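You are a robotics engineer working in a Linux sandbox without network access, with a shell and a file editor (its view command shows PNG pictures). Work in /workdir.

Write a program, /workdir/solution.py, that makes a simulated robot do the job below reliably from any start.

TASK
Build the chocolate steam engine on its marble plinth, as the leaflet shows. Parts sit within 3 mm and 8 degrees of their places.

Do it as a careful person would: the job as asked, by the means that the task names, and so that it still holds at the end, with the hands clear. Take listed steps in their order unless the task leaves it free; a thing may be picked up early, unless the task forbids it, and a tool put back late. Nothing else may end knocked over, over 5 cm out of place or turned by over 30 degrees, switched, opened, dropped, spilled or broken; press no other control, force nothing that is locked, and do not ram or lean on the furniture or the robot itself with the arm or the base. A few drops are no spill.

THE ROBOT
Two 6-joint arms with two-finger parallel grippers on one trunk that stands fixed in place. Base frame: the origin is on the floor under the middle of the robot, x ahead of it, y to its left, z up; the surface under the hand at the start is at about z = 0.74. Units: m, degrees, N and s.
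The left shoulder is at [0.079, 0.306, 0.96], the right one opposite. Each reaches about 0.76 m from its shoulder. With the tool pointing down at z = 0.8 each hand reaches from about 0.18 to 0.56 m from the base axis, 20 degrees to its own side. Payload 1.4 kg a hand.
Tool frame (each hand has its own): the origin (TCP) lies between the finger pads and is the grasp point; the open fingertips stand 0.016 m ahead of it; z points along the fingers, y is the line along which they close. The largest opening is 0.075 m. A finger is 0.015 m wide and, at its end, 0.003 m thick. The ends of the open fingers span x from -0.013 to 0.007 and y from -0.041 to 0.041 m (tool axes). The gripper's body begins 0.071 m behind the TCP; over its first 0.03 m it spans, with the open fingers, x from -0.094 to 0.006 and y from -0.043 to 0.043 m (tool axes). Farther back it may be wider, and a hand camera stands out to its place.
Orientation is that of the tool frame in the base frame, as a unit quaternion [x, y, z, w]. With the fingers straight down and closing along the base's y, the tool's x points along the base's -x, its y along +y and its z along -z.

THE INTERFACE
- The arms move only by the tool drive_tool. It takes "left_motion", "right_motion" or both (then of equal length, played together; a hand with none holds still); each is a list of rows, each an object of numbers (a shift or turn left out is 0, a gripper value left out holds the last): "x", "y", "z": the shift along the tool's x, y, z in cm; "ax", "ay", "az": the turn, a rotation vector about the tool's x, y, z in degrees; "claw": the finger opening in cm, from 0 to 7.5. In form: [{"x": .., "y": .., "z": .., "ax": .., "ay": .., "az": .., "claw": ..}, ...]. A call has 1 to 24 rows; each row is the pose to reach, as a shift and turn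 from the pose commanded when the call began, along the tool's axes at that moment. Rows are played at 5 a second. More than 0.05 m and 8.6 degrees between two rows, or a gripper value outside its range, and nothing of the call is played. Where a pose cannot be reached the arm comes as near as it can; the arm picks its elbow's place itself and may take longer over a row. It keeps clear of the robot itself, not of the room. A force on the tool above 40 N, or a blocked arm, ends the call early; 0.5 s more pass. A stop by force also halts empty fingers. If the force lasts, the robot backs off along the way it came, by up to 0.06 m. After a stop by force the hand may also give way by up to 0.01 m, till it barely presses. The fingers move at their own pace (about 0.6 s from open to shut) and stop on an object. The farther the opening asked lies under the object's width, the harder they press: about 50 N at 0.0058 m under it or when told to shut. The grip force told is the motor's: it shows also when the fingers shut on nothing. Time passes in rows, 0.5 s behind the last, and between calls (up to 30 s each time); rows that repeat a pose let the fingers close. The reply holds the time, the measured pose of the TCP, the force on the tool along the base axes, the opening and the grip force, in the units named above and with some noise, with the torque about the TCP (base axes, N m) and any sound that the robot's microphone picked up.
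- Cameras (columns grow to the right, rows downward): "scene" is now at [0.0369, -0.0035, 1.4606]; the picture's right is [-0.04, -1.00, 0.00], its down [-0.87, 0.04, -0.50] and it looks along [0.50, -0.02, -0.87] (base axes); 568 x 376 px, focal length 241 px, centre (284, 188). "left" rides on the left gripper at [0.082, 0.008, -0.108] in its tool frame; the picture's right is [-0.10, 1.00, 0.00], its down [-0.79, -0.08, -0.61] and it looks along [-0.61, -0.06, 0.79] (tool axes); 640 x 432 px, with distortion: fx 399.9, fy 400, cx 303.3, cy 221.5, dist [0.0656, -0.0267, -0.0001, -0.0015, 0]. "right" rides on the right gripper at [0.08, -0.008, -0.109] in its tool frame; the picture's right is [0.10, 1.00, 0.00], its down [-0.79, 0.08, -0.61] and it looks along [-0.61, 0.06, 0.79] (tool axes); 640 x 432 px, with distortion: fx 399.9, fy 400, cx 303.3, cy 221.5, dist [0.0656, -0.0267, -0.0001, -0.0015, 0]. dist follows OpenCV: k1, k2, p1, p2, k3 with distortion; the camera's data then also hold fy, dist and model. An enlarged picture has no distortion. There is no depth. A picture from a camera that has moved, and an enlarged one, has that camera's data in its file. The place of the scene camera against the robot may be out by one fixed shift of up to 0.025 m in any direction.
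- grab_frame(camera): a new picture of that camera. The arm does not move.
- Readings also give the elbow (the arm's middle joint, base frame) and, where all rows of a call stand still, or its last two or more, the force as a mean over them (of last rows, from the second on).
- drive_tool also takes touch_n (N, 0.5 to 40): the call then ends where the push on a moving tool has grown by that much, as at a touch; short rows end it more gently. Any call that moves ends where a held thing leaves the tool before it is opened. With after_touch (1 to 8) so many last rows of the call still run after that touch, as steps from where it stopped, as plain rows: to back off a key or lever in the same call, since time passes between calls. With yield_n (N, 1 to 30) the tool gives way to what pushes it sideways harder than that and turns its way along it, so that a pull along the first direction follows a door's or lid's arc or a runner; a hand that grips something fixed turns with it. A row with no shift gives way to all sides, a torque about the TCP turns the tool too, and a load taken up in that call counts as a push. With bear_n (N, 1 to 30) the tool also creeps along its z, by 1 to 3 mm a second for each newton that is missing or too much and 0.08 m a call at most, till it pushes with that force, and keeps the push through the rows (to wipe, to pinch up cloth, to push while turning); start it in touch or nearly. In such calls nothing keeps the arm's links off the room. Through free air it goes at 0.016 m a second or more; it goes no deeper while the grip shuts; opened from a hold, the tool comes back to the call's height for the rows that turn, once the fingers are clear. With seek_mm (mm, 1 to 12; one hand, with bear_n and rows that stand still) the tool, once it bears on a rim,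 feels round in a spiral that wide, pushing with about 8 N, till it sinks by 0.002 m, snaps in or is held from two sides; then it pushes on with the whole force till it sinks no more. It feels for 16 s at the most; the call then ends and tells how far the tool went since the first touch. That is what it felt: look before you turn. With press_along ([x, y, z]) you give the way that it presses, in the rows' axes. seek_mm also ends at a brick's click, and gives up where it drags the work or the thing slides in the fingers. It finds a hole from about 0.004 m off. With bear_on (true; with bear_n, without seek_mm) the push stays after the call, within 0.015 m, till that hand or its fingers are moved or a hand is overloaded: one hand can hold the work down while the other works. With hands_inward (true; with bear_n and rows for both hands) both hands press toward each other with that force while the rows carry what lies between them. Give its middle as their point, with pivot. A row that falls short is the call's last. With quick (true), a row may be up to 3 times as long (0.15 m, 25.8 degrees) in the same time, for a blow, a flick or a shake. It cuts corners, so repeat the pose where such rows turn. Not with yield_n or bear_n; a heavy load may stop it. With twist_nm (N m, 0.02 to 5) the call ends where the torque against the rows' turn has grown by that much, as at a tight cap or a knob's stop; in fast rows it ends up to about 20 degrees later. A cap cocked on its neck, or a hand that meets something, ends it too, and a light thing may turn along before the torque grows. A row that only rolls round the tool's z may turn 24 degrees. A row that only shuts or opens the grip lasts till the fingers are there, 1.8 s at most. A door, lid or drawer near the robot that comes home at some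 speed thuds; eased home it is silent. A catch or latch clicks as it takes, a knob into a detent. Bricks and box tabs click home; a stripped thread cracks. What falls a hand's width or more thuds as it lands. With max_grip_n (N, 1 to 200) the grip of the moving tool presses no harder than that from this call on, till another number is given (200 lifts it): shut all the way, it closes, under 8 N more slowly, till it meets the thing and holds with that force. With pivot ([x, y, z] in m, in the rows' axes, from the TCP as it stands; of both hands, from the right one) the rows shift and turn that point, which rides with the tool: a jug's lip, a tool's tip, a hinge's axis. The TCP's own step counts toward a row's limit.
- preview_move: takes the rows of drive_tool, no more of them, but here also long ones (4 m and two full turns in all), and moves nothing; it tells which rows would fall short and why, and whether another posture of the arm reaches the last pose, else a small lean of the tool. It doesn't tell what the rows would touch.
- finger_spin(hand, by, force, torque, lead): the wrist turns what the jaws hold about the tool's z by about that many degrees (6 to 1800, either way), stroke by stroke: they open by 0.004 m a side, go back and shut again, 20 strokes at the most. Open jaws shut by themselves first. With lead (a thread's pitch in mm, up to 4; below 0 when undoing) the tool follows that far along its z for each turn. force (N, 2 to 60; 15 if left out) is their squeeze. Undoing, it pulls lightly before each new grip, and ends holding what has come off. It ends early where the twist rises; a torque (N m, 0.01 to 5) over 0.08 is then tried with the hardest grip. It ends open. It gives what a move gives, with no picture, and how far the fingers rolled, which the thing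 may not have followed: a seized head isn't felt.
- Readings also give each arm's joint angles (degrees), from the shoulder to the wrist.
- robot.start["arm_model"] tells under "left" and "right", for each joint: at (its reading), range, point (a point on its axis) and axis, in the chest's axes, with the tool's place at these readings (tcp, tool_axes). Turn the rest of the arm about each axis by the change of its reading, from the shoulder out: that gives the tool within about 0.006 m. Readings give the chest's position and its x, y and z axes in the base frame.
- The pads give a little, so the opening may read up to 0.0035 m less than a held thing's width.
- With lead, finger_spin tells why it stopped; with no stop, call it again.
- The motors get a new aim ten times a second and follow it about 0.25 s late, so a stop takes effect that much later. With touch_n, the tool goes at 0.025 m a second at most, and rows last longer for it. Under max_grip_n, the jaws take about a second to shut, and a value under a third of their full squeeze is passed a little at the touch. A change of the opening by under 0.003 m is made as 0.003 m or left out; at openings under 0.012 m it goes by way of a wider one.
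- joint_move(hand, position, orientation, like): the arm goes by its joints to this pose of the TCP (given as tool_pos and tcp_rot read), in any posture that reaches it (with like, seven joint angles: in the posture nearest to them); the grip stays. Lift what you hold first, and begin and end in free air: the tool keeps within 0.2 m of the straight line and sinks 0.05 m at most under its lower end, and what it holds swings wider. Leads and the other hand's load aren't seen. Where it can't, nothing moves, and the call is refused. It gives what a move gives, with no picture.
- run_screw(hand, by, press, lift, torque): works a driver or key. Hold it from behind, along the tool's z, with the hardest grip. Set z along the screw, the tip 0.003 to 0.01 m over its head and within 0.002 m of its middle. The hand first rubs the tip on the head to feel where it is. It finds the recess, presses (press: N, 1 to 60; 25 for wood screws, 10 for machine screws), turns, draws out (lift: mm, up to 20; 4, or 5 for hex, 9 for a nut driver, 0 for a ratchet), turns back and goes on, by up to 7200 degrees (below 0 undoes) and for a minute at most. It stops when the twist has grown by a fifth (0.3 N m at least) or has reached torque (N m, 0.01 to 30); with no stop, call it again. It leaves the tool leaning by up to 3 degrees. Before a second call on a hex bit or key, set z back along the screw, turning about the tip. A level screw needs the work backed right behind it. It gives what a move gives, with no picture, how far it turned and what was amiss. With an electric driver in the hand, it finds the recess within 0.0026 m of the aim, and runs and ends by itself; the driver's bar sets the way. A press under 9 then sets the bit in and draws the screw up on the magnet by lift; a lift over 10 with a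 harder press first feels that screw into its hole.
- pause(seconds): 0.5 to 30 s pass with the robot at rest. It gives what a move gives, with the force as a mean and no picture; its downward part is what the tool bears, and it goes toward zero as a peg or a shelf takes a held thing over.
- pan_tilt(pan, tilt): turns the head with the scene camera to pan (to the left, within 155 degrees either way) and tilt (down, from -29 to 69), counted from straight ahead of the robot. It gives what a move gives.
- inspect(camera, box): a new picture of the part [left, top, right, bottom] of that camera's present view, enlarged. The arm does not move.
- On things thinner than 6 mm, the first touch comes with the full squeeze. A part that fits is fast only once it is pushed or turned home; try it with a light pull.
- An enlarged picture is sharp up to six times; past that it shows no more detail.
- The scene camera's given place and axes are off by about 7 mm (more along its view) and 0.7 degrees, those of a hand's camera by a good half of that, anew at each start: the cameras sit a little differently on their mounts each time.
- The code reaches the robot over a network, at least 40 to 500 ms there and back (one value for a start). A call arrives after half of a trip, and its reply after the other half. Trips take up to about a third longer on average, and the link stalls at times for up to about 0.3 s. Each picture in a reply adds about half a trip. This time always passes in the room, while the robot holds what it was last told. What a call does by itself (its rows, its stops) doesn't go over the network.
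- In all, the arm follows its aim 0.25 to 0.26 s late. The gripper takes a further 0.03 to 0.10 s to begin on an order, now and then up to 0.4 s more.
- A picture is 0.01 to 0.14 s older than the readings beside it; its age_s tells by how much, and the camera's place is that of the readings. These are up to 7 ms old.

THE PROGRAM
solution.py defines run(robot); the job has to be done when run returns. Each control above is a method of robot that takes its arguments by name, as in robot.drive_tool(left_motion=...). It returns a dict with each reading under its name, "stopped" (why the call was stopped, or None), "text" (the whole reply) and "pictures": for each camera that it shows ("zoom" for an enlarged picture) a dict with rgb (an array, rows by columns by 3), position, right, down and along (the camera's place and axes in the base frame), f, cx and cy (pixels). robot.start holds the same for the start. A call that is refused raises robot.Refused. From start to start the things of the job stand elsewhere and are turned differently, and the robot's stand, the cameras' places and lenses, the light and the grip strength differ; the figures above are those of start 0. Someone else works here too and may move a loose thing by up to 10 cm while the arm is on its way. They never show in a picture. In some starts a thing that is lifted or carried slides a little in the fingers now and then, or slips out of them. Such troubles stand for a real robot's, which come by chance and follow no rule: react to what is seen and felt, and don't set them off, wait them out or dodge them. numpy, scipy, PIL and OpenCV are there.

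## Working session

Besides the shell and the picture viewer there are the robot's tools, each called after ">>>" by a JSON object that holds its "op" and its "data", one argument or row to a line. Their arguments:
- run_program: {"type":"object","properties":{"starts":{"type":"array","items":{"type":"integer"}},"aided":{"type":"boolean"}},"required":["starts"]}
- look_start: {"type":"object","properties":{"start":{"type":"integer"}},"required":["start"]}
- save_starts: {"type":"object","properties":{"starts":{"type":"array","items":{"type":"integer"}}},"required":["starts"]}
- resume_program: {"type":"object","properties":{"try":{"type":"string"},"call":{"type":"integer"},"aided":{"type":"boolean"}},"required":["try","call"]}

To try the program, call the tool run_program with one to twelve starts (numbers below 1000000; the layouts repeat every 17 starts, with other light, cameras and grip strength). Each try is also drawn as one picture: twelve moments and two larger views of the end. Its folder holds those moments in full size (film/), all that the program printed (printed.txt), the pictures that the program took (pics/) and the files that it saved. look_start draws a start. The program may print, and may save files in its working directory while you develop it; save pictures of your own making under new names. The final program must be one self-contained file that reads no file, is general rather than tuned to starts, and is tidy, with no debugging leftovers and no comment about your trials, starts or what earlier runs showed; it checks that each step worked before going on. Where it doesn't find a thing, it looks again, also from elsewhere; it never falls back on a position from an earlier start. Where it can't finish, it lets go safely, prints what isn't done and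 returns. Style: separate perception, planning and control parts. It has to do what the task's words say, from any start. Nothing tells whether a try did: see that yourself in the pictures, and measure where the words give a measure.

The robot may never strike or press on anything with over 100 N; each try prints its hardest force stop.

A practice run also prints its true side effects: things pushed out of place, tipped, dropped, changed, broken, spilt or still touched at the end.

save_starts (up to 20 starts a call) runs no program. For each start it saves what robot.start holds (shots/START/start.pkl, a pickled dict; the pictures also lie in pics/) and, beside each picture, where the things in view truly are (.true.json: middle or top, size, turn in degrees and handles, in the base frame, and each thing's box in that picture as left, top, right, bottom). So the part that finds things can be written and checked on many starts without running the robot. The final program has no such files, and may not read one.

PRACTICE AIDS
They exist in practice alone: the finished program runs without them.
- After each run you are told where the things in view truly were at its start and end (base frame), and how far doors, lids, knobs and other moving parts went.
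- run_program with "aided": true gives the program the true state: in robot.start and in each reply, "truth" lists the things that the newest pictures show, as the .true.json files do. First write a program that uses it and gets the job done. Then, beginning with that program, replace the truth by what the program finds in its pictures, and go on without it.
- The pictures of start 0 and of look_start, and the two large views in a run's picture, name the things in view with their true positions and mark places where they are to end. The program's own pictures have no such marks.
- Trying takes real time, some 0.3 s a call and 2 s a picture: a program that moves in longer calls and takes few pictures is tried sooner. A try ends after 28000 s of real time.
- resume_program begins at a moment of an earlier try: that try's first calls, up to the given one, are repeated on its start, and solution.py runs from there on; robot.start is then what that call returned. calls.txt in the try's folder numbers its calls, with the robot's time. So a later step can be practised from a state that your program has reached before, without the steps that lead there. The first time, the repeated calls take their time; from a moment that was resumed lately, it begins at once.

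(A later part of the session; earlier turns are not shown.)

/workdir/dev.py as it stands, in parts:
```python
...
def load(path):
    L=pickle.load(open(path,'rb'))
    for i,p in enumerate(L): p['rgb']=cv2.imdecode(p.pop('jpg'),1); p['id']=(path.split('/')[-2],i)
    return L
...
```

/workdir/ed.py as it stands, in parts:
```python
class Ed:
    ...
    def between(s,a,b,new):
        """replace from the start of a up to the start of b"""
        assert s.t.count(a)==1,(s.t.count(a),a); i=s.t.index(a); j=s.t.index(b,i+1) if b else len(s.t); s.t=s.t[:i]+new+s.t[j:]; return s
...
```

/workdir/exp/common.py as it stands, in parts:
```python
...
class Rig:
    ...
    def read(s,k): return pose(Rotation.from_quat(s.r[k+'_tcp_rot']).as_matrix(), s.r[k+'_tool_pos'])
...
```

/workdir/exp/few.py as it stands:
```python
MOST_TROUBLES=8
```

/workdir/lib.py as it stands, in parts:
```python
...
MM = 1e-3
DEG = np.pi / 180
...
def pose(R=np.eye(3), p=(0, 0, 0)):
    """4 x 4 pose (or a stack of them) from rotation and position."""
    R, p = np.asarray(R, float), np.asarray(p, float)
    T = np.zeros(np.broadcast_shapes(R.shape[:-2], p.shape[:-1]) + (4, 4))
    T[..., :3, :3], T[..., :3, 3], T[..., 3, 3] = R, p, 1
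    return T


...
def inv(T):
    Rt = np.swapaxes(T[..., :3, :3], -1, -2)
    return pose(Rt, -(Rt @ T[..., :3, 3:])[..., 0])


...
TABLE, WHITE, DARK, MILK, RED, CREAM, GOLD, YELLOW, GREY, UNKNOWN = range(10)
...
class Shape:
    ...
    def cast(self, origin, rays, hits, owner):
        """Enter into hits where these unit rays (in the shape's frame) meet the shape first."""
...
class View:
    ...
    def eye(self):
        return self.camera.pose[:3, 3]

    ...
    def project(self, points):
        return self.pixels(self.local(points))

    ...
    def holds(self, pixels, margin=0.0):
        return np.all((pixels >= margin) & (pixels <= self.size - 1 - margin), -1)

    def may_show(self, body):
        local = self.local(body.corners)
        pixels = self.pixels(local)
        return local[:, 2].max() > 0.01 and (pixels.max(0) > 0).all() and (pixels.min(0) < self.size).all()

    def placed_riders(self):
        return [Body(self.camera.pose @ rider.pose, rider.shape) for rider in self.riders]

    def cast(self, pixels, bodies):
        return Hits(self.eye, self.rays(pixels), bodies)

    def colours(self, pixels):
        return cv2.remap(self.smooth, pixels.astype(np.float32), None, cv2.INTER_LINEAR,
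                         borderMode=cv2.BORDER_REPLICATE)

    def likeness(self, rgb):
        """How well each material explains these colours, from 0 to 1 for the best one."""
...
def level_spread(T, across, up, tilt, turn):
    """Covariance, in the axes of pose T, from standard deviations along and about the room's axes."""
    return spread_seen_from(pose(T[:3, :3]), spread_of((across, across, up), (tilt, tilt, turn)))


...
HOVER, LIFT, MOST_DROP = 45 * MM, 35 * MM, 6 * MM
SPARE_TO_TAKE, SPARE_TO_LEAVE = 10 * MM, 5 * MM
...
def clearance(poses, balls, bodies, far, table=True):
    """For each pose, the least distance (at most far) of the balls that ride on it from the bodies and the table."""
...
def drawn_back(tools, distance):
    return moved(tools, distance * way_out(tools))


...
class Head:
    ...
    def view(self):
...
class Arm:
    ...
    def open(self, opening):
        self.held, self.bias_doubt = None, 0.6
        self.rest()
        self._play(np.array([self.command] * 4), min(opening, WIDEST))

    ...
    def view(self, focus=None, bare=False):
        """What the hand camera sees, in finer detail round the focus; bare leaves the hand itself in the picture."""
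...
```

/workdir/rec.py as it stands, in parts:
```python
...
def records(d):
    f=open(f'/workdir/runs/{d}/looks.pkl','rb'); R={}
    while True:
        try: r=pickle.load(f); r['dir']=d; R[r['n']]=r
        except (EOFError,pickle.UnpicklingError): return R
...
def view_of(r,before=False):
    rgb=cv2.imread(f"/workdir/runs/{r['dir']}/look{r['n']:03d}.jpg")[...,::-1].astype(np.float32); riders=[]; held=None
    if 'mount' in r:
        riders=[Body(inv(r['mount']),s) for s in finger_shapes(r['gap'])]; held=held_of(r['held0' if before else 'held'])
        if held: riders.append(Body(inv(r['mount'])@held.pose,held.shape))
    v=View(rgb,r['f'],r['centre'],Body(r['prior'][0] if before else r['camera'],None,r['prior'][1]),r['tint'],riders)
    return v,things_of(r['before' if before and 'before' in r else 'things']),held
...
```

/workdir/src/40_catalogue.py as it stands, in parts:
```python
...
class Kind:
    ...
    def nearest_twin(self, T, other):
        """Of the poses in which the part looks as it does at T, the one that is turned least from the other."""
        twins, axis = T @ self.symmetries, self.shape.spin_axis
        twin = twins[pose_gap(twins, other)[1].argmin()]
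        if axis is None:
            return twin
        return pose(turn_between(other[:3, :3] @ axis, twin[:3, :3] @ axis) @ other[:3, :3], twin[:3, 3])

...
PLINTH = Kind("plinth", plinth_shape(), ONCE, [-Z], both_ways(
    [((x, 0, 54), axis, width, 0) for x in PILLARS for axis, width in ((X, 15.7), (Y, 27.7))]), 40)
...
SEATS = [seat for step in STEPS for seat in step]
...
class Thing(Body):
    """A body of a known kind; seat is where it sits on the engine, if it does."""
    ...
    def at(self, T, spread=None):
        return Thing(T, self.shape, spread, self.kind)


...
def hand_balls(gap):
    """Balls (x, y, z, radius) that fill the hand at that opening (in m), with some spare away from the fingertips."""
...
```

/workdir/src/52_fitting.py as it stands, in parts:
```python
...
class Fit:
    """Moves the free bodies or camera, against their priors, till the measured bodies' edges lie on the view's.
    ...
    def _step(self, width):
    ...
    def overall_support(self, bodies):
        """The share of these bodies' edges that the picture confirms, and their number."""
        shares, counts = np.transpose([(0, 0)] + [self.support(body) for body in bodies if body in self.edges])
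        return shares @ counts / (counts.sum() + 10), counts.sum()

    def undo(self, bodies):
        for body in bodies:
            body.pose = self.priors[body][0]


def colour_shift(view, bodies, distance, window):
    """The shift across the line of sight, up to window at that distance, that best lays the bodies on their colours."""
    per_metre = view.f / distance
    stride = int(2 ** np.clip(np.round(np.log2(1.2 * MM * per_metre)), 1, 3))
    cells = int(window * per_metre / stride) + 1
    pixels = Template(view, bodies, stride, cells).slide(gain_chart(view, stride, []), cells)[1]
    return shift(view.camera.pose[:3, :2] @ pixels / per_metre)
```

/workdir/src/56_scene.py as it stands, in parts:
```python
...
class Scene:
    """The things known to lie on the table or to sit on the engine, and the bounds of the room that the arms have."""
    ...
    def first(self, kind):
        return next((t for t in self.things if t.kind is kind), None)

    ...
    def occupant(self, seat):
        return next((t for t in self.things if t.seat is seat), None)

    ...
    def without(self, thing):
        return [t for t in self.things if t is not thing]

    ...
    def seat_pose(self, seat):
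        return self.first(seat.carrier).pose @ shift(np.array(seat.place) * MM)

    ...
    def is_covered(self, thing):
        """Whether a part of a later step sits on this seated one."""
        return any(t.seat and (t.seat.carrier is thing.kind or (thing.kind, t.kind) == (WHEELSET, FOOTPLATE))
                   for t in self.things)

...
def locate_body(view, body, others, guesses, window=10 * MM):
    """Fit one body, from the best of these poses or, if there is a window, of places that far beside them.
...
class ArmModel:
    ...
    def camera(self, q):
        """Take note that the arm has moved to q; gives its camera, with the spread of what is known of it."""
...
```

```bash
cd /workdir && sed -n 1,270p src/80_task.py
```

```text
# ======================================================================================
# The job: watching
# ======================================================================================

class Watcher:
    """Keeps the scene, and the arms' models, true to what the cameras see."""

    def __init__(self, scene, head, arms):
        self.scene, self.head, self.arms = scene, head, arms

    def look(self, arm, focus, doubtful=None):
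        """Locate the arm, and what it holds, from a picture; gives the view and, if it holds good, the fit."""
        view = arm.view(focus)
        fit = locate_camera(view, self.scene.things, doubtful)
        good = fit and fit.overall_support(fit.edges)[0] > 0.5
        if good:
            arm.model.learn(view.camera, fit.spread(view.camera))
        if fit:
            fit.undo([t for t in fit.edges if fit.support(t)[0] < 0.5 or t.kind is PLINTH] if good else fit.slots)
        self.scene.reseat()
        if arm.held:
            locate_held(view, arm.held, arm.model.mount, self.scene.things)
        return view, fit if good else None

    def look_at_engine(self, arm, focus):
        """Look, and make sure that the engine stands where it did; gives the view and how many of its edges are in it."""
        view, fit = self.look(arm, focus)
        share, count = (fit or Fit(view, self.scene.things, self.scene.engine(), [], reaches=[1.2 * MM])).overall_support(
            self.scene.engine())
        if share < 0.35 and count > 2 * FEW_EDGES:
            raise SceneChanged("the engine is not where it was")
        return view, count

    def look_past(self, arm, focus):
        """Look at the engine; if the part in the hand hides it, also with that part held to either side."""
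        if self.look_at_engine(arm, focus)[1] < 4 * FEW_EDGES:
            start, tools = arm.q, moved(arm.tool, np.outer(BOTH, 45 * MM * self.scene.first(PLINTH).pose[:3, 1]))
            goals, room = arm.model.joints(tools)
            clear = clearance(tools, arm.balls(arm.gap), self.scene.obstacles, 12 * MM) > 10 * MM
            for goal in goals[(room > 0) & clear]:
                arm.travel(goal)
                self.look_at_engine(arm, focus)
            arm.travel(start)

    def visit(self, arm, target, distance, count, margin, blockers=()):
        """Bring the hand camera to that many places in turn from which it sees the target."""
        for goal in viewpoints(arm.model, self.scene.obstacles, target, distance, count, margin, blockers):
            arm.travel(goal, margin=margin - 12 * MM)
            yield

    def look_round(self, arm, thing):
        """Views of a part whose pose is in doubt: from where the hand is, and then from other sides."""
        yield self.look(arm, thing.centre, thing)[0]
        for _ in self.visit(arm, thing.centre, 0.23, 3, 45 * MM, self.scene.without(thing)):
            yield self.look(arm, thing.centre, thing)[0]

    def identify(self, arm, thing):
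        """Look at a loose part with an open mind, till it is plain how it lies; it may also have been moved."""
        others, earlier, seen = self.scene.without(thing), [], False
        for view in self.look_round(arm, thing):
            finder = Finder(view, thing.kind, others)
            merits = finder.candidates([view.project(thing.centre)], rival=thing, most=10) or finder.candidates()
            for guess in merits:
                merits[guess] *= np.prod([borne_out(old, guess, others) for old in earlier])
            earlier.append(view)
            if merits:
                best, seen = max(merits, key=merits.get), True
                thing.pose = thing.kind.nearest_twin(best.pose, thing.pose)
                thing.spread = resting_spread(thing, 2 * MM, 3 * DEG, tilt=2 * DEG)
                plain = all(alike(guess, best) or merit < 0.8 * merits[best] for guess, merit in merits.items())
                if plain and borne_out(view, best, others) > 0.55:
                    return
            elif not seen and len(earlier) > 1:
                break
        if not seen:
            self.scene.things.remove(thing)
            raise SceneChanged(f"the {thing.kind.name} is not where it was")

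    def examine(self, arm, thing):
        """Go and look at a loose part from nearby."""
        next(self.visit(arm, thing.centre, 0.23, 1, 45 * MM, self.scene.without(thing)), None)
        self.identify(arm, thing)

    def check_seat(self, arm, thing, seat):
        """Count a part as seated unless the pictures show otherwise; then it is loose again or, if it is gone, missing."""
        verdicts, seen = [], False
        for view in self.look_round(arm, thing):
            verdict, T = judge_seating(view, self.scene, thing, seat)
            verdicts.append(verdict)
            if T is not None:
                thing.pose, seen = T, True
            if verdicts.count(True) > verdicts.count(False) or verdicts.count(False) > verdicts.count(True) + 1:
                break
        if verdicts.count(True) >= verdicts.count(False):
            thing.seat, thing.spread = seat, SEATED_SPREAD
            return self.scene.reseat()
        thing.seat, thing.spread = None, level_spread(thing.pose, 2 * MM, 2 * MM, 3 * DEG, 3 * DEG)
        if not seen:
            self.scene.things.remove(thing)
        raise Trouble(f"the {thing.kind.name} doesn't sit in its place")

    def inspect_engine(self, arm):
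        """Look the engine over from three sides, and more closely at each part that seems out of place."""
        target, parts = self.scene.first(PLINTH).centre + 50 * MM * Z, self.scene.engine()[1:]
        verdicts = {thing: [] for thing in parts if not self.scene.is_covered(thing)}
        for _ in self.visit(arm, target, 0.28, 3, 50 * MM):
            view, _ = self.look_at_engine(arm, target)
            for thing, said in verdicts.items():
                said.append(judge_seating(view, self.scene, thing, thing.seat)[0])
        for thing, said in verdicts.items():
            if said.count(False) > said.count(True):
                self.check_seat(arm, thing, thing.seat)

    def follow(self, arm, thing):
        """Refine where a part is that should not have moved; tells whether it is still there."""
        view, fit = self.look(arm, thing.centre)
        share, count = fit.support(thing) if fit and thing in fit.edges else (0, FEW_EDGES)
        if share < 0.5 and count >= FEW_EDGES:
            believed = thing.pose
            share, count = locate_body(view, thing, self.scene.things, [believed], 6 * MM)
            if share < 0.45 or count < FEW_EDGES:
                thing.pose = believed
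        return share >= 0.45 or count < FEW_EDGES

    def survey(self):
        """Bring the scene up to date with the scene camera; the arms have to be parked."""
        view = self.head.view()
        if self.scene.first(PLINTH):
            distance = self.scene.relocate_engine(view)
            for arm in self.arms:
                arm.model.shake(min(distance / 2, 4 * MM))
            self.scene.forget_unseen(view)
        else:
            self.scene.things = []
            self.scene.search(view, FIXTURES, True, 15 * MM)
            if not self.scene.first(PLINTH):
                raise Trouble("the plinth is nowhere to be seen")
            self.scene.level(view)
            self.scene.fence(view)
        self.scene.search(view, FIXTURES + self.not_in_hand(), True)

    def not_in_hand(self):
        return without_each(PARTS, [arm.held.kind for arm in self.arms if arm.held])

    def measure_hand(self, arm):
        """Find how the camera sits on the hand; tells whether it could."""
        if arm.gap < WIDEST - 2 * MM:
            arm.open(WIDEST)
        mount = measure_mount(arm.view(bare=True), arm.gap)
        if mount is not None:
            arm.model.mount, arm.model.mount_measured = mount, True
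        return arm.model.mount_measured

    def calibrate(self, arm):
        """Learn the arm's errors by looking at the plinth from several sides."""
        target = self.scene.first(PLINTH).centre
        for _ in self.visit(arm, target, 0.28, 3, 70 * MM):
            if not arm.model.mount_measured:
                self.measure_hand(arm)
            self.look_at_engine(arm, target)

    def sweep(self, arm, kind):
        """Search that arm's half of the table for a part with the hand camera."""
        for x, y in itertools.product((0.35, 0.65), ARM_BASE[arm.side][1] + np.array([-0.2, 0, 0.2])):
            target = np.array([x, y, TABLE_Z])
            for _ in self.visit(arm, target, 0.3, 1, 70 * MM):
                self.scene.search(self.look(arm, target)[0], [k for k in self.not_in_hand() if k is kind], True)
            if self.scene.loose(kind):
                return


# ======================================================================================
# The job: building
# ======================================================================================

PRESS_N = 2.5
MOST_TROUBLES, MOST_DETOURS = 16, 8
NUDGES = np.array([(0, 0), (0, 0), (1.8, 0), (-1.8, 0), (0, 1.5), (0, -1.5)]) * MM


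class Builder:
    """Builds the engine, part by part, checking each step and starting over on a part where one fails."""

    def __init__(self, robot):
        rig, self.scene = Rig(robot), Scene()
        self.arms = {side: Arm(rig, self.scene, side) for side in SIDES}
        self.watcher = Watcher(self.scene, Head(rig), list(self.arms.values()))
        self.active, self.origin = None, None
        self.models = [arm.model for arm in self.arms.values()]
        self.uncalibrated, self.sited, self.inspected = list(self.arms.values()), False, True
        self.failures, self.detours = [], 0

    def use(self, side):
        """Park whichever arm is not that one."""
        for arm in self.arms.values():
            if arm.side != side and np.abs(arm.q - parked(arm.side)).max() > 10 * DEG:
                arm.travel(parked(arm.side), margin=30 * MM)
        self.active = self.arms.get(side)
        return self.active

    def planner(self, thing):
        seats = [seat for seat in self.scene.open_seats() if seat.kind is thing.kind]
        return TransferPlanner(self.scene, self.models, thing, seats, self.failures, self.active and self.active.side,
                               self.detours)

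    @contextlib.contextmanager
    def attempt(self, arm, tool):
        """If what is done with the tool at that pose fails, later plans are to shun it."""
        try:
            yield
        except Trouble:
            self.failures.append((arm.side, tool))
            raise

    def count_detour(self, kind):
        self.detours += 1
        if self.detours > MOST_DETOURS:
            raise Trouble(f"the {kind.name} doesn't get any nearer to its place")

    # ---- sliding things

    def slide_plinth(self, transfer):
        """Take the bare plinth by a pillar and slide it; everything is then measured anew."""
        arm, plinth = self.use(transfer.side), self.scene.first(PLINTH)
        tool = transfer.taking(plinth)
        arm.travel(arm.model.joints(drawn_back(tool, HOVER))[0], transfer.grasp.opening)
        for distance in (0.6 * HOVER, 0):
            self.watcher.look_at_engine(arm, tool[:3, 3])
            arm.line(drawn_back(tool, distance), touch_n=GUARD_N)
            arm.settle(drawn_back(tool, distance), 1.5 * MM, 2 * MM)
        try:
            arm.close(PLINTH.grip_n)
            if abs(arm.gap - transfer.grasp.width) < 4 * MM:
                arm.haul(blend(plinth.pose, transfer.goal, OVERSHOOT) @ inv(plinth.pose) @ arm.tool)
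        finally:
            plinth.pose = levelled(arm.tool @ inv(transfer.grasp.tool), TABLE_Z)
            arm.open(transfer.grasp.opening)
        arm.line(drawn_back(arm.tool, HOVER))
        self.use(None)
        self.scene.things.remove(plinth)
        self.uncalibrated = list(self.arms.values())
        for model in self.models:
            model.shake(3 * MM)
        self.watcher.survey()

    def drag(self, arm, thing, tool, pull):
        """Bear on a part with the shut fingertips, and draw it along."""
        planned = thing.centre
        arm.travel(arm.model.joints(moved(tool, LIFT * Z))[0], 0)
        for height in (10 * MM, 0):
            if not self.watcher.follow(arm, thing):
                raise SceneChanged(f"the {thing.kind.name} has moved")
            arm.line(moved(tool, thing.centre - planned + height * Z), 6 * MM, free=height > 0, touch_n=GUARD_N)
        arm.bear(-PRESS_N)
        arm.line(moved(arm.tool, pull), 4 * MM, free=False)
        arm.rest()
        thing.pose = moved(thing.pose, pull)
        arm.line(moved(arm.tool, LIFT * Z))
        arm.open(WIDEST)
        self.watcher.examine(arm, thing)
        self.count_detour(thing.kind)

    # ---- taking a part

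    def choose(self):
        """A loose part of the present step, and the first carry of its way to its seat, or None if it has none."""
        kinds = list(dict.fromkeys(seat.kind for seat in self.scene.open_seats()))
        here = self.active.tool[:3, 3] if self.active else np.zeros(3)
```

```bash
cd /workdir && sed -n 271,520p src/80_task.py; cat exp/dbg.py; cat rec.py; cat ed.py
```

```text
        parts = [t for kind in kinds for t in sorted(self.scene.loose(kind), key=lambda t: np.linalg.norm(t.centre - here))]
        for thing in parts:
            if transfer := self.planner(thing).plan():
                return thing, transfer
        if parts:
            return parts[self.detours % len(parts)], None
        for kind, side in itertools.product(kinds, SIDES):
            self.watcher.sweep(self.use(side), kind)
            if self.scene.loose(kind):
                return self.choose()
        raise Trouble(f"the {kinds[0].name} is nowhere to be seen")

    def hover_over(self, thing, transfer):
        """Bring a hand over the part, planning anew till what it sees bears the plan out; gives that plan."""
        for attempt in range(5):
            arm, tool = self.use(transfer.side), transfer.taking(thing)
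            arm.travel(arm.model.joints(drawn_back(tool, HOVER))[0], transfer.grasp.opening)
            if attempt == 0 or not self.watcher.follow(arm, thing):
                self.watcher.identify(arm, thing)
            distance, angle = pose_gap(arm.tool, drawn_back(transfer.taking(thing), HOVER))
            if pose_gap(tool, transfer.taking(thing))[1] > 20 * DEG or not self.planner(thing).allows(transfer):
                transfer = self.planner(thing).plan()
                if transfer is None:
                    break
            elif distance < 12 * MM and angle < 10 * DEG:
                return transfer
        raise Trouble(f"there is no way to take the {thing.kind.name} to its place")

    def close_on(self, arm, thing, transfer):
        """Shut the fingers on the part, the more exactly placed the less they overlap it."""
        tool, leeway = transfer.taking(thing), (1.5 if transfer.grasp.risk < 0.5 else 1) * MM
        arm.settle(tool, leeway, leeway, turn=3 * DEG, tries=4)
        arm.close(thing.kind.grip_n)
        if not -4.5 * MM < arm.gap - transfer.grasp.width < 2.5 * MM:
            arm.open(transfer.grasp.opening)
            raise Trouble(f"the fingers have not closed squarely on the {thing.kind.name}")

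    def take(self, thing, transfer):
        """Pick a loose part up."""
        transfer = self.hover_over(thing, transfer)
        arm = self.active
        with self.attempt(arm, transfer.taking(thing)):
            for distance, leeway in ((0.6 * HOVER, 2 * MM), (0, 1 * MM)):
                goal = drawn_back(transfer.taking(thing), distance)
                arm.line(goal, touch_n=GUARD_N)
                arm.settle(goal, leeway, leeway)
                if not self.watcher.follow(arm, thing):
                    raise SceneChanged(f"the {thing.kind.name} has moved")
            self.close_on(arm, thing, transfer)
        self.scene.things.remove(thing)
        self.origin, grip = thing.pose, transfer.grip(thing, arm.tool)
        arm.hold(Held(grip, thing.shape, kind=thing.kind, anchor=grip))
        arm.line(moved(arm.tool, LIFT * Z))
        self.watcher.look(arm, apply(arm.tool, arm.held.centre))

    def fetch(self):
        """Pick the next part up or, if a close look shows that it lies too far out for that, drag it nearer."""
        thing, transfer = self.choose()
        if transfer is None or is_precarious(thing, transfer):
            arm = self.use(min(SIDES, key=lambda side: np.linalg.norm(thing.centre - ARM_BASE[side])))
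            self.watcher.examine(arm, thing)
            transfer = self.planner(thing).plan()
            if transfer is None or (is_precarious(thing, transfer) and self.detours < 3):
                if stroke := dragging_stroke(arm.model, thing, self.scene.without(thing)):
                    return self.drag(arm, thing, *stroke)
            if transfer is None:
                for seat in self.planner(thing).seats:
                    if pose_gap(thing.pose, self.scene.seat_pose(seat))[0] < 8 * MM:
                        return self.watcher.check_seat(arm, thing, seat)
                raise Trouble(f"the {thing.kind.name} is out of reach")
        self.take(thing, transfer)

    # ---- leaving a part

    def bring_over(self, arm, goal):
        tool = goal @ inv(arm.held.pose)
        arm.travel(clear_above(arm.model, tool, arm.balls(arm.gap), self.scene.things))

    def aim(self, arm, goal, height):
        """Hold the part that far over its goal (a function, as it is refined), as nearly as the camera can tell."""
        for _ in range(4):
            tool = moved(goal(), height * Z) @ inv(arm.held.pose)
            if pose_gap(arm.tool, tool)[0] > 4 * MM:
                arm.line(tool, 6 * MM, touch_n=GUARD_N)
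                if arm.miss(tool)[0][2] < -9 * MM:
                    raise Trouble(f"something is in the way of the {arm.held.kind.name}")
            arm.settle(tool, 0.7 * MM, 1.5 * MM, arm.held.pose[:3, 3])
            self.watcher.look_at_engine(arm, goal()[:3, 3])
            offset, angle = arm.held.kind.misfit(arm.tool @ arm.held.pose, goal())
            if np.linalg.norm(offset[:2]) < 1.1 * MM and angle < 1.5 * DEG:
                return

    def come_down(self, arm, goal, height):
        """If the part's way down to that far over its goal is narrow, go it slowly and where it is widest."""
        tool = goal() @ inv(arm.held.pose)
        aside, narrow = way_down(tool, arm.balls(arm.gap), self.scene.without(self.scene.first(PLINTH)), height)
        if narrow > height + 7 * MM:
            self.aim(arm, lambda: moved(goal(), aside), min(narrow, (arm.tool - tool)[2, 3]))
            if not arm.creep(moved(goal(), aside + height * Z) @ inv(arm.held.pose), arm.held.pose[:3, 3]):
                raise Trouble(f"something is in the way of the {arm.held.kind.name}")

    def sink(self, arm, goal, height):
        """Let the part down till it is that far over its goal, pressing gently if it sticks; tells whether it got there."""
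        tool, foot = moved(goal, height * Z) @ inv(arm.held.pose), arm.held.pose[:3, 3]
        arm.line(tool, 3 * MM, free=False, touch_n=GUARD_N)
        if arm.miss(tool, foot)[0][2] < -2 * MM:
            arm.bear(-PRESS_N)
            arm.bear(arm.held.kind.weight_n)
        return arm.miss(tool, foot)[0][2] > -2.3 * MM

    def lower(self, arm, goal, entry):
        """Let the part down past its guides, which begin that far over its goal; tells whether they have caught it."""
        if entry < 7 * MM or self.sink(arm, goal(), entry - 4.5 * MM):
            self.sink(arm, goal(), -0.3 * MM)
        self.watcher.look_at_engine(arm, goal()[:3, 3])
        offset, angle = arm.held.kind.misfit(arm.tool @ arm.held.pose, goal())
        return np.linalg.norm(offset[:2]) < (2.5 if entry < 5 * MM else 4) * MM and offset[2] < np.clip(entry - 3 * MM, 2.5 * MM, 6 * MM) and angle < 10 * DEG

    def release(self, arm, T):
        """Let go of the part, which is to come to rest at that pose, and draw the hand back; gives the part."""
        thing = Thing(T, arm.held.shape, level_spread(T, 1.5 * MM, 1.5 * MM, 3 * DEG, 3 * DEG), arm.held.kind)
        self.scene.things.append(thing)
        arm.open(arm.gap + SPARE_TO_LEAVE + 1 * MM)
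        arm.line(drawn_back(arm.tool, HOVER))
        return thing

    def set_aside(self, arm, goal):
        """Put the part in the hand down on the table, from just over it if the fingers reach lower than it does."""
        self.bring_over(arm, goal)
        boards = [t for t in self.scene.things if t.kind is BOARD]
        room = clearance(goal @ inv(arm.held.pose), hand_balls(arm.gap + SPARE_TO_LEAVE), boards, 1.5 * MM)
        for height, stride in ((20 * MM, 6 * MM), (7 * MM, 6 * MM), (-room, 3 * MM)):
            self.watcher.look(arm, goal[:3, 3])
            arm.line(moved(goal, height * Z) @ inv(arm.held.pose), stride, free=height > MOST_DROP, touch_n=GUARD_N)
        self.watcher.identify(arm, self.release(arm, goal))

    def fit(self, arm, seat, goal_now):
        """Put the part in the hand into its seat, at that pose or sliding down from it."""
        relative, nudge = inv(self.scene.seat_pose(seat)) @ goal_now, np.zeros(3)
        entry = max(seat.entry * MM - relative[2, 3], 0)

        def goal():
            return moved(self.scene.seat_pose(seat) @ relative, nudge)

        self.bring_over(arm, goal())
        self.watcher.look_past(arm, goal()[:3, 3])
        self.come_down(arm, goal, entry + 4 * MM)
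        sight = unit((goal()[:3, 3] - (arm.tool @ arm.model.mount)[:3, 3]) * (1, 1, 0))
        for along, across in NUDGES:
            nudge = along * sight + across * np.cross(Z, sight)
            self.aim(arm, goal, entry + 4 * MM)
            if self.lower(arm, goal, entry):
                return self.watcher.check_seat(arm, self.release(arm, moved(goal(), -relative[2, 3] * Z - nudge)), seat)
            height = (arm.tool @ arm.held.pose)[2, 3] - goal()[2, 3]
            arm.line(moved(arm.tool, max(entry + 4 * MM - height, 3 * MM) * Z), 5 * MM)
        self.failures.append((arm.side, goal() @ inv(arm.held.pose)))
        raise Trouble(f"the {seat.kind.name} doesn't go into its place")

    def carry(self, arm):
        """Take the part in the hand to its seat or, for another grasp, to a free place on the table."""
        grasp = Grasp(inv(arm.held.pose), arm.gap + 1 * MM, 0.0)
        transfer = self.planner(arm.held).plan((arm.side, grasp))
        if transfer is None:
            self.failures += 2 * [(arm.side, self.origin @ grasp.tool)]
            self.set_aside(arm, self.origin)
            raise Trouble("the grasp was of no use")
        if transfer.seat:
            with self.attempt(arm, transfer.goal @ grasp.tool):
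                self.fit(arm, transfer.seat, transfer.goal)
            self.detours = 0
        else:
            kind = arm.held.kind
            self.set_aside(arm, transfer.goal)
            self.count_detour(kind)

    # ---- the whole job

    def near_engine(self):
        """Whether the working hand is close enough to the parts on the engine to have upset one."""
        seated = [t for t in self.scene.things if t.seat]
        return bool(self.active) and any(np.linalg.norm(t.centre - self.active.tool[:3, 3]) < 0.1 for t in seated)

    def advance(self):
        """Do the next thing that the job needs."""
        holding = self.active and self.active.held
        if self.uncalibrated:
            self.watcher.calibrate(self.use(self.uncalibrated[0].side))
            self.uncalibrated.pop(0)
        elif not self.sited:
            self.sited = True
            if transfer := better_site(self.scene, self.models):
                self.slide_plinth(transfer)
        elif not self.inspected and not holding:
            self.watcher.inspect_engine(self.use("left" if self.scene.first(PLINTH).centre[1] > 0 else "right"))
            self.inspected = True
        elif holding:
            self.carry(self.active)
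            self.inspected = self.inspected and bool(self.scene.open_seats())
        else:
            self.fetch()

    def recover(self, trouble):
        """Get the hand clear after some trouble, and look the table over."""
        arm = self.active
        if arm and arm.tool[2, 3] < TABLE_Z + 0.2:
            arm.bias_doubt = 0.7
            arm.line(moved(arm.tool, 25 * MM * Z) if arm.held else drawn_back(arm.tool, 35 * MM))
        if isinstance(trouble, SceneChanged) or not (arm and arm.held):
            self.use(None)
            self.watcher.survey()
            self.active = arm

    def leave_off(self):
        """Set down what is still in a hand, and get both arms clear."""
        for _ in range(3):
            try:
                if self.active and self.active.held:
                    self.set_aside(self.active, self.origin)
                return self.use(None)
            except Trouble as trouble:
                print(f"Trouble: {trouble}.")

    def build(self):
        for arm in self.arms.values():
            self.watcher.measure_hand(arm)
        pending, troubles = SceneChanged(), 0
        while (self.scene.open_seats() or not self.inspected) and troubles < MOST_TROUBLES:
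            try:
                if pending:
                    self.recover(pending)
                    pending = None
                self.advance()
            except (Trouble, ValueError, LookupError) as trouble:
                print(f"Trouble: {trouble}.")
                pending, troubles = trouble, troubles + 1
                self.inspected = self.inspected and not self.near_engine()
        self.leave_off()
        lacking = [seat.kind.name for seat in SEATS if not self.scene.occupant(seat)]
        print(f"Not in place: {', '.join(lacking)}." if lacking else "The engine is built.")


def run(robot):
    Builder(robot).build()
# ---- development add-on: logging and overlays
import time, pickle, traceback
_T0=time.process_time(); _LOG=open('log.txt','w'); _REC=open('looks.pkl','wb'); _N=[0]; _B=[None]; _CALLS=[0]
np.set_printoptions(precision=1,suppress=True,linewidth=200)
_U=np.r_[[1e3]*3,[1/DEG]*3]
def log(*a):
    print(f'[{_CALLS[0]:4d}]',*[' '.join(str(x).split()).replace('[ ','[').replace(' ]',']') for x in a],file=_LOG,flush=True)
def dump_things(things): return [(t.kind.name,t.pose,SEATS.index(t.seat) if t.seat else None,t.spread) for t in things]
def dump_held(a): return a.held and (a.held.kind.name,a.held.pose,a.held_width)
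def dump_state(b): return dict(things=dump_things(b.scene.things),arms={s:(a.model.state.copy(),a.model.covariance.copy(),a.model.mount,a.model.last_q,a.tint,a.q,a.gap,dump_held(a)) for s,a in b.arms.items()},head=b.watcher.head.camera and b.watcher.head.camera.pose,failures=list(b.failures),active=b.active and b.active.side)
def wrap(cls,name):
    def deco(f):
        old=getattr(cls,name); setattr(cls,name,lambda *a,**k:f(old,*a,**k))
    return deco
def record(view,**k):
    _N[0]+=1; cv2.imwrite(f'look{_N[0]:03d}.jpg',np.clip(view.raw+.5,0,255).astype(np.uint8)[...,::-1],[cv2.IMWRITE_JPEG_QUALITY,96,cv2.IMWRITE_JPEG_SAMPLING_FACTOR,cv2.IMWRITE_JPEG_SAMPLING_FACTOR_444])
    pickle.dump(dict(n=_N[0],f=view.f,centre=view.middle+.5,tint=view.table_colour[:2],prior=view.prior,camera=view.camera.pose,things=dump_things(_B[0].scene.things),**k),_REC); _REC.flush()
@wrap(View,'__init__')
def _(old,self,rgb,*a): old(self,rgb,*a); self.raw=rgb; self.prior=(self.camera.pose,self.camera.spread)
@wrap(Builder,'__init__')
def _(old,self,robot): old(self,robot); _B[0]=self
@wrap(Rig,'call')
def _(old,self,control,**k):
    _CALLS[0]+=1; r=old(self,control,**k)
    if r.get('stopped') or 'as far as' in r.get('text',''): log('STOP',r.get('stopped'),[l for l in r['text'].split('\n') if 'as far' in l])
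    for l in r.get('text','').split('\n'):
        if 'sound' in l.lower() or 'heard' in l.lower(): log('SOUND',l)
    return r
@wrap(Trouble,'__init__')
def _(old,self,*a): old(self,*a); a and log('TROUBLE',*a)
_lh=locate_held; _lb=locate_body; _H=[None]
def locate_body(*a,**k): r=_lb(*a,**k); _H[0]=(round(r[0],2),r[1]); return r
@wrap(Watcher,'look')
def _(old,self,arm,*a,**k):
    before=arm.tool; g=dump_held(arm); T=dump_things(self.scene.things); view,fit=old(self,arm,*a,**k)
    record(view,before=T,held0=g,held=dump_held(arm),gap=arm.gap,mount=arm.model.mount,side=arm.side,q=arm.q)
    d=pose_step(inv(before)@arm.tool)*_U
    s=' '.join(f'{t.kind.name[:4]}:{fit.support(t)[0]:.2f}/{fit.support(t)[1]}' for t in fit.edges if fit.support(t)[1]>25 and fit.support(t)[0]<.55) if fit else 'NO FIT'
    h=f'held {_H[0][0]:.2f}/{_H[0][1]} {pose_step(arm.held.pose@inv(g[1]))*_U}' if arm.held and g else ''
    log(f' look{_N[0]} d={np.linalg.norm(d[:3]):.1f}mm {np.linalg.norm(d[3:]):.1f}deg sup {fit.overall_support(fit.edges)[0] if fit else 0:.2f}',s,h); return view,fit
@wrap(Head,'view')
def _(old,self): v=old(self); self.last=v; return v
@wrap(Watcher,'survey')
def _(old,self,*a):
    old(self,*a); record(self.head.last); log(f'SURVEY{_N[0]} missing',[k.name for k in self.scene.missing(FIXTURES+PARTS)])
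@wrap(Watcher,'measure_hand')
def _(old,self,arm): r=old(self,arm); log('mount',r,pose_step(inv(nominal_mount(arm.side))@arm.model.mount)*_U); return r
def _F(a): return np.array(a._read("ft_force")).round()
@wrap(Arm,'settle')
def _(old,self,goal,across,up,point=PAD,*a,**k):
    n=_CALLS[0]; m0=self.miss(goal,point); r=old(self,goal,across,up,point,*a,**k); m=self.miss(goal,point)
    if _CALLS[0]>n: log(f'settle {r} n={_CALLS[0]-n} to {m[0]*1e3} {m[1]/DEG:.1f}')
    return r
@wrap(Arm,'travel')
def _(old,self,goal,*a,**k):
    old(self,goal,*a,**k); m=self.miss(self.model.tool(goal)); log(f'travel {self.side[0]} q={(goal/DEG).round().astype(int)} miss {m[0]*1e3} {m[1]/DEG:.1f}')
def tstr(T):
    ax=T[:3,2]; return f'({T[0,3]*1e3:.0f},{T[1,3]*1e3:.0f},{T[2,3]*1e3:.0f}) {np.arccos(np.clip(abs(ax[2]),0,1))/DEG:.0f}{"v" if ax[2]<0 else "^"} yaw{np.arctan2(T[1,0],T[0,0])/DEG:.0f}'
@wrap(TransferPlanner,'plan')
def _(old,self,in_hand=None):
    t0=time.process_time(); p=old(self,in_hand)
    log(f'PLAN {self.kind.name} {"in hand" if in_hand else tstr(self.thing.pose)} ->',p and f'{p.side[0]} cost {p.cost:.1f}/{p.taking_cost:.0f} w{p.grasp.width*1e3:.0f} {"seat%d"%SEATS.index(p.seat) if p.seat else "table"} {tstr(p.goal@p.grasp.tool)}'+('' if in_hand else f' from {tstr(p.taking(self.thing))}'),f'{time.process_time()-t0:.0f}s'); return p
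@wrap(Arm,'close')
def _(old,self,f): T=self.tool; old(self,f); log(f'CLOSE gap {self.gap*1e3:.1f} F {self._read("grasp_force")} moved {pose_step(inv(T)@self.tool)[:3]*1e3}')
@wrap(Arm,'line')
def _(old,self,goal,*a,**k):
    old(self,goal,*a,**k); m=self.miss(goal); log(f'line miss {m[0]*1e3} {m[1]/DEG:.1f} F={_F(self)}')
@wrap(Arm,'bear')
def _(old,self,load):
    T=self.tool; old(self,load)
    if load<0 or pose_gap(T,self.tool)[0]>1*MM: log(f'PRESS {load} went {(self.tool-T)[:3,3]*1e3} F={_F(self)}')
@wrap(Scene,'relocate_engine')
def _(old,self,v): r=old(self,v); log(f'ENGINE moved {r*1e3:.1f}'); return r
@wrap(Scene,'forget_unseen')
def _(old,self,v): T=list(self.things); old(self,v); log('FORGOT',[t.kind.name for t in T if t not in self.things])
@wrap(Watcher,'identify')
def _(old,self,arm,t):
    T=t.pose; n=_N[0]; old(self,arm,t); o,a=t.kind.misfit(t.pose,T); log(f'identified {t.kind.name} {o*1e3} {a/DEG:.1f} views {_N[0]-n}')
@wrap(Builder,'lower')
def _(old,self,arm,goal,entry):
    r=old(self,arm,goal,entry); o,a=arm.held.kind.misfit(arm.tool@arm.held.pose,goal()); log(f'LOWERED {r} {self.scene.first(PLINTH).pose[:3,:3].T@o*1e3} {a/DEG:.1f}'); return r
_js=judge_seating
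def judge_seating(view,scene,t,seat):
    r=_js(view,scene,t,seat); place=scene.seat_pose(seat)
    if r[0] is not True: log('  verdict',t.kind.name,r[0],_H[0],r[1] is not None and _B[0].scene.first(PLINTH).pose[:3,:3].T@t.kind.misfit(r[1],place)[0]*1e3,r[1] is not None and round(t.kind.misfit(r[1],place)[1]/DEG))
    return r
@wrap(Watcher,'check_seat')
def _(old,self,arm,t,seat):
    try: old(self,arm,t,seat)
    finally: o,a=t.kind.misfit(t.pose,self.scene.seat_pose(seat)); log(f'SEATED {t.seat is not None} {t.kind.name} {self.scene.first(PLINTH).pose[:3,:3].T@o*1e3} {a/DEG:.1f}')
@wrap(Watcher,'inspect_engine')
def _(old,self,arm): log('INSPECT'); old(self,arm)
@wrap(Builder,'advance')
def _(old,self):
    pickle.dump(dump_state(self),open(f'state{_CALLS[0]:04d}.pkl','wb')); old(self)
_bs=better_site
def better_site(scene,models):
    t0=time.process_time(); p=_bs(scene,models); P=scene.first(PLINTH).pose
    log('SITE',p and f'{p.side} cost {p.cost:.1f} w{p.grasp.width*1e3:.0f} {(p.goal-P)[:2,3]*1e3} {pose_step(inv(P)@p.goal)[5]/DEG:.0f}',f'{time.process_time()-t0:.0f}s'); return p
_ds=dragging_stroke
def dragging_stroke(model,thing,others):
    r=_ds(model,thing,others); log('STROKE',thing.kind.name,tstr(thing.pose),f'r {np.linalg.norm((thing.centre-ARM_BASE[model.side]-model.state[model.SHIFT])[:2])*1e3:.0f}',r and f'{tstr(r[0])} tip {(apply(r[0],FINGERTIP)-thing.centre)*1e3} q {model.joints(r[0])[0]/DEG} pull {r[1]*1e3}'); return r
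_wd=way_down
def way_down(tool,balls,obstacles,lowest):
    r=_wd(tool,balls,obstacles,lowest)
    if r[1]>lowest+7*MM: log('NARROW',r[0]*1e3,round(r[1]*1e3),round(lowest*1e3))
    return r
@wrap(Watcher,'look_at_engine')
def _(old,self,arm,f):
    r=old(self,arm,f)
    if r[1]<100: log('  engine edges',r[1])
    return r
_run=run
def run(robot):
    try: _run(robot)
    except BaseException: traceback.print_exc(); log('CRASH',traceback.format_exc())
    log('END open',[s.kind.name for s in SEATS if not _B[0].scene.occupant(s)],f'cpu {time.process_time()-_T0:.0f}')
def _guard(old,self,*a):
    try: return old(self,*a)
    except Trouble: raise
    except Exception: log('CRASH',traceback.format_exc()); raise
wrap(Builder,'advance')(_guard); wrap(Builder,'recover')(_guard)
@wrap(Scene,'fence')
def _(old,self,v): old(self,v); log('FENCE',[np.abs(b.corners[:,1]).min().round(2) for b in self.bounds[1:]])
"""Recorded looks of a run, as views again."""
import sys; sys.path.insert(0,'/workdir')
from lib import *
import pickle,glob,time
np.set_printoptions(precision=2,suppress=True,linewidth=200)
U=np.r_[[1e3]*3,[1/DEG]*3]
KINDS={k.name:k for k in FIXTURES+PARTS}
def records(d):
    f=open(f'/workdir/runs/{d}/looks.pkl','rb'); R={}
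    while True:
        try: r=pickle.load(f); r['dir']=d; R[r['n']]=r
        except (EOFError,pickle.UnpicklingError): return R
def things_of(L): return [Thing(T,KINDS[n].shape,sp,KINDS[n],None if s is None else SEATS[s]) for n,T,s,sp in L]
def held_of(h): return h and Thing(h[1],KINDS[h[0]].shape,kind=KINDS[h[0]])
def view_of(r,before=False):
    rgb=cv2.imread(f"/workdir/runs/{r['dir']}/look{r['n']:03d}.jpg")[...,::-1].astype(np.float32); riders=[]; held=None
    if 'mount' in r:
        riders=[Body(inv(r['mount']),s) for s in finger_shapes(r['gap'])]; held=held_of(r['held0' if before else 'held'])
        if held: riders.append(Body(inv(r['mount'])@held.pose,held.shape))
    v=View(rgb,r['f'],r['centre'],Body(r['prior'][0] if before else r['camera'],None,r['prior'][1]),r['tint'],riders)
    return v,things_of(r['before' if before and 'before' in r else 'things']),held
def overlay(view,edges):
    im=(255*(np.clip(view.smooth,0,255)/255.)**.7).astype(np.uint8)
    for e in edges:
        if not len(e.points): continue
        loc,miss,w=e.match(.5*MM)
        for u,k in zip(view.pixels(loc),w): cv2.circle(im,tuple(int(round(c*8)) for c in u),11,(0,255,0) if k>.2 else (255,0,255),-1,cv2.LINE_AA,3)
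    return im[...,::-1].copy()
def picture(r):
    v,T,held=view_of(r); shown=[t for t in T if v.may_show(t)]; E=[Edges(v,t,shown,2*MM) for t in shown]
    if held:
        b=v.placed_riders()[-1]; v.riders=v.riders[:-1]; E.append(Edges(v,b,shown+[b],2*MM))
    return overlay(v,E)
def sheet(ims,names,cols=None,w=None):
    cols=cols or (1 if len(ims)==1 else 2 if len(ims)<=4 else 3); w=w or (1100 if cols==1 else 680 if cols==2 else 500); out=[]
    for im,n in zip(ims,names):
        im=cv2.resize(im,(w,int(w*ims[0].shape[0]/ims[0].shape[1])),interpolation=cv2.INTER_AREA); cv2.putText(im,str(n),(5,22),0,.7,(0,255,255),2); out.append(im)
    while len(out)%cols: out.append(0*out[0])
    cv2.imwrite('/workdir/tmp/a.png',np.vstack([np.hstack(out[i:i+cols]) for i in range(0,len(out),cols)]))
class Ed:
    def __init__(s,p): s.p='/workdir/src/'+p; s.t=open(s.p).read()
    def __call__(s,a,b):
        assert s.t.count(a)==1,(s.t.count(a),a); s.t=s.t.replace(a,b); return s
    def between(s,a,b,new):
        """replace from the start of a up to the start of b"""
        assert s.t.count(a)==1,(s.t.count(a),a); i=s.t.index(a); j=s.t.index(b,i+1) if b else len(s.t); s.t=s.t[:i]+new+s.t[j:]; return s
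    def __enter__(s): return s
    def __exit__(s,e,*a):
        if e is None: open(s.p,'w').write(s.t)
```

```bash
cd /workdir && cp -r src old/src_c9 && cat > tmp/e.py <<'EOF'
exec(open('/workdir/ed.py').read())
with Ed('40_catalogue.py') as R:
    R("(113, 141, 180), 5)","(113, 141, 180), 2)")
with Ed('62_paths.py') as R:
    R('''"""The sideways offset that leaves most room to come down to that far over a tool pose, and where it gets narrow."""''',
      '''"""The sideways offset that leaves most room to come down to that far over a tool pose.

    Also gives the height below which the way straight down is narrow.
    """''')
    R("heights[lacking[best] > 0.5 * MM]","heights[lacking[0] > 0.5 * MM]")
    R('''def hand_turns(''','''def parting_gap(tool, gap, obstacles):
    """The opening at which to leave a part that is held at that gap: as wide as the fingers have room for."""
    sweep = drawn_back(tool, np.linspace(0, HOVER, 6)[:, None])
    spares = SPARE_TO_LEAVE + np.array([1, 3, 5, 7, 10, 13]) * MM
    rooms = [clearance(sweep, hand_balls(gap + spare), obstacles, 10 * MM).min() for spare in spares]
    return gap + spares[np.argmax(np.minimum(rooms, spares / 2 - 1 * MM))]


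def hand_turns(''')
with Ed('80_task.py') as R:
    R('''        self.scene.things.append(thing)
        arm.open(arm.gap + SPARE_TO_LEAVE + 1 * MM)
''','''        opening = parting_gap(arm.tool, arm.gap, self.scene.things)
        self.scene.things.append(thing)
        arm.open(opening)
''')
with Ed('52_fitting.py') as R:
    R('''            for width in np.geomspace(reach / 2, reach / 4, 4):
                self._step(width)
''','''            for width in np.geomspace(reach / 2, reach / 4, 4):
                self._step(width)
        self.results = {body: body.pose for body in free}
''')
    R('''            body.pose = self.priors[body][0]
''','''            body.pose = self.priors[body][0]

    def redo(self):
        for body, T in self.results.items():
            body.pose = T
''')
with Ed('56_scene.py') as R:
    R.between('''    guess = inv(colour_shift(view, marks''','''def locate_body''','''    reaches = np.geomspace(np.clip(0.3 * window, 4 * MM, 10 * MM), 1.2 * MM, 4 if window > 25 * MM else 3)
    rated = []
    for change in (inv(colour_shift(view, marks, distance, window)), np.eye(4)):
        fit = Fit(view, shown, marks, [view.camera] + marks, [(view.camera, change @ view.camera.pose)], reaches)
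        rated.append((fit.overall_support(marks)[0], fit))
        fit.undo(fit.slots)
        if rated[-1][0] > 0.82:
            break
    fit = max(rated, key=lambda entry: entry[0])[1]
    fit.redo()
    return fit


''')
    R('''def judge_seating(''','''def presence(view, thing, others):
    """From -1 to 1, how much better the picture's colours suit the thing being there than what is behind it."""
    corners = view.project(thing.corners)
    grid = np.stack(np.meshgrid(*np.linspace(corners.min(0), corners.max(0), 30).T), -1).reshape(-1, 2)
    grid, around = grid[view.holds(grid)], [t for t in others if view.may_show(t)] + view.placed_riders()
    if not len(grid):
        return 0.0
    there, behind = [view.cast(grid, bodies).material % UNKNOWN for bodies in (around + [thing], around)]
    like, cells = view.likeness(view.colours(grid[None])[0]), np.arange(len(grid))
    evidence = like[cells, there] - like[cells, behind]
    return float(evidence.sum() / (np.abs(evidence).sum() + 30))


def judge_seating(''')
EOF
python3 -c "exec(open('tmp/e.py').read())" && python3 build.py exp/dbg.py exp/few.py && cat > tmp/t.py <<'EOF'
from rec import *
import sys
rows=[]
for d in STARTS:
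    R=records(d)
    for n,r in R.items():
        if 'mount' not in r or n%3: continue
        v,T,held=view_of(r); sc=Scene(); sc.things=T
        P=sc.first(PLINTH)
        if P is None or np.linalg.norm(v.eye-P.centre)>.4: continue
        for k,seat in enumerate(SEATS):
            if not any(t.kind is seat.carrier and (t.seat or t.kind is PLINTH) for t in T): continue
            occ=sc.occupant(seat)
            if occ and sc.is_covered(occ): continue
            place=sc.seat_pose(seat)
            if held and held.kind is seat.kind and not occ: continue
            th=occ or Thing(place,seat.kind.shape,None,seat.kind)
            if not occ and any(t.kind is seat.kind and not t.seat and np.linalg.norm(t.centre-th.centre)<.03 for t in T): continue
            if not v.may_show(th): continue
            place=th.kind.nearest_twin(place,th.pose); others=sc.without(th)
            home=th.at(place,level_spread(place,1.2*MM,.3*MM,.7*DEG,1.5*DEG))
            s,c=locate_body(v,home,others,[place],0)
            p=presence(v,th.at(place),others)
            rows.append((d,n,k,seat.kind.name,bool(occ),s,c,p))
pickle.dump(rows,open(OUT,'wb'))
EOF
(python3 -c "STARTS=['024_start7','024_start39','024_start2'];OUT='tmp/p1.pkl';exec(open('tmp/t.py').read())" &
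python3 -c "STARTS=['024_start8','024_start10','024_start14'];OUT='tmp/p2.pkl';exec(open('tmp/t.py').read())"; wait) 2>&1 | tail -5
cat > tmp/u.py <<'EOF'
import pickle,numpy as np
np.set_printoptions(precision=2,suppress=True,linewidth=200)
rows=sum([pickle.load(open(f'tmp/p{i}.pkl','rb')) for i in (1,2)],[])
for name in dict.fromkeys(r[3] for r in rows):
    for occ in (True,False):
        A=np.array([r[5:] for r in rows if r[3]==name and r[4]==occ and r[6]>=25 and not (r[0]=='024_start39' and name=='lamp' and occ)])
        if len(A): print(f'{name:10s}',occ,len(A),'share',np.percentile(A[:,0],[0,5,25,50,75,95,100]),'pres',np.percentile(A[:,2],[0,5,25,50,75,95,100]))
print(np.array([r[5:] for r in rows if r[0]=='024_start39' and r[3]=='lamp' and r[4] and r[6]>=25]).T)
EOF
python3 -c "exec(open('tmp/u.py').read())"
```

```text
wheelset   True 35 share [0.71 0.73 0.83 0.89 0.92 1.   1.  ] pres [0.14 0.21 0.61 0.67 0.76 0.83 0.85]
wheelset   False 53 share [0.03 0.07 0.09 0.13 0.19 0.29 0.36] pres [-0.89 -0.88 -0.86 -0.82 -0.79 -0.64  0.  ]
footplate  True 7 share [0.88 0.89 0.94 0.99 0.99 0.99 1.  ] pres [0.19 0.23 0.36 0.62 0.71 0.79 0.8 ]
footplate  False 45 share [0.04 0.06 0.1  0.14 0.17 0.28 0.36] pres [-0.85 -0.84 -0.81 -0.77 -0.7  -0.04  0.  ]
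bunker     True 48 share [0.5  0.72 0.91 0.97 0.99 1.   1.  ] pres [0.03 0.21 0.64 0.79 0.86 0.91 0.93]
bunker     False 4 share [0.09 0.09 0.09 0.16 0.24 0.28 0.29] pres [-0.91 -0.88 -0.75 -0.65 -0.45 -0.09  0.  ]
cab        True 70 share [0.57 0.77 0.84 0.9  0.94 0.99 1.  ] pres [0.2  0.5  0.65 0.75 0.85 0.92 0.93]
cab        False 19 share [0.02 0.03 0.08 0.14 0.2  0.26 0.3 ] pres [-0.94 -0.93 -0.92 -0.91 -0.82 -0.59  0.  ]
lamp       True 19 share [0.91 0.95 0.96 0.98 0.99 1.   1.  ] pres [0.62 0.77 0.89 0.92 0.95 0.95 0.95]
lamp       False 7 share [0.   0.   0.   0.04 0.1  0.12 0.12] pres [-0.93 -0.93 -0.93 -0.92 -0.89 -0.85 -0.84]
boiler     True 43 share [0.68 0.76 0.89 0.94 0.97 0.99 1.  ] pres [-0.6   0.    0.68  0.81  0.89  0.93  0.94]
sand dome  True 34 share [0.86 0.91 0.97 0.98 1.   1.   1.  ] pres [0.21 0.71 0.79 0.87 0.9  0.94 0.94]
sand dome  False 31 share [0.   0.04 0.11 0.2  0.27 0.39 0.48] pres [-0.94 -0.94 -0.92 -0.89 -0.84 -0.14  0.31]
funnel     True 37 share [0.61 0.8  0.9  0.94 0.97 1.   1.  ] pres [0.07 0.56 0.82 0.88 0.91 0.93 0.95]
funnel     False 18 share [0.04 0.06 0.11 0.2  0.32 0.52 0.54] pres [-0.94 -0.92 -0.9  -0.87 -0.72  0.07  0.43]
steam dome True 28 share [0.87 0.88 0.97 0.98 1.   1.   1.  ] pres [0.85 0.88 0.91 0.93 0.95 0.95 0.96]
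steam dome False 28 share [0.02 0.02 0.05 0.1  0.22 0.29 0.31] pres [-0.96 -0.96 -0.95 -0.94 -0.92 -0.61 -0.49]
truffle    True 40 share [0.18 0.2  0.28 0.64 0.76 0.9  0.96] pres [0.73 0.77 0.84 0.91 0.92 0.94 0.95]
truffle    False 44 share [0.   0.04 0.1  0.18 0.29 0.42 0.58] pres [-0.95 -0.93 -0.87 -0.78 -0.65 -0.17 -0.07]
roof       True 6 share [0.99 0.99 0.99 1.   1.   1.   1.  ] pres [0.92 0.92 0.93 0.93 0.94 0.94 0.94]
roof       False 57 share [0.03 0.05 0.13 0.2  0.29 0.48 0.62] pres [-0.95 -0.95 -0.91 -0.89 -0.84 -0.78 -0.73]
[[  0.34   0.15   0.09]
 [ 71.   296.   277.  ]
 [  0.29  -0.15  -0.2 ]]
```

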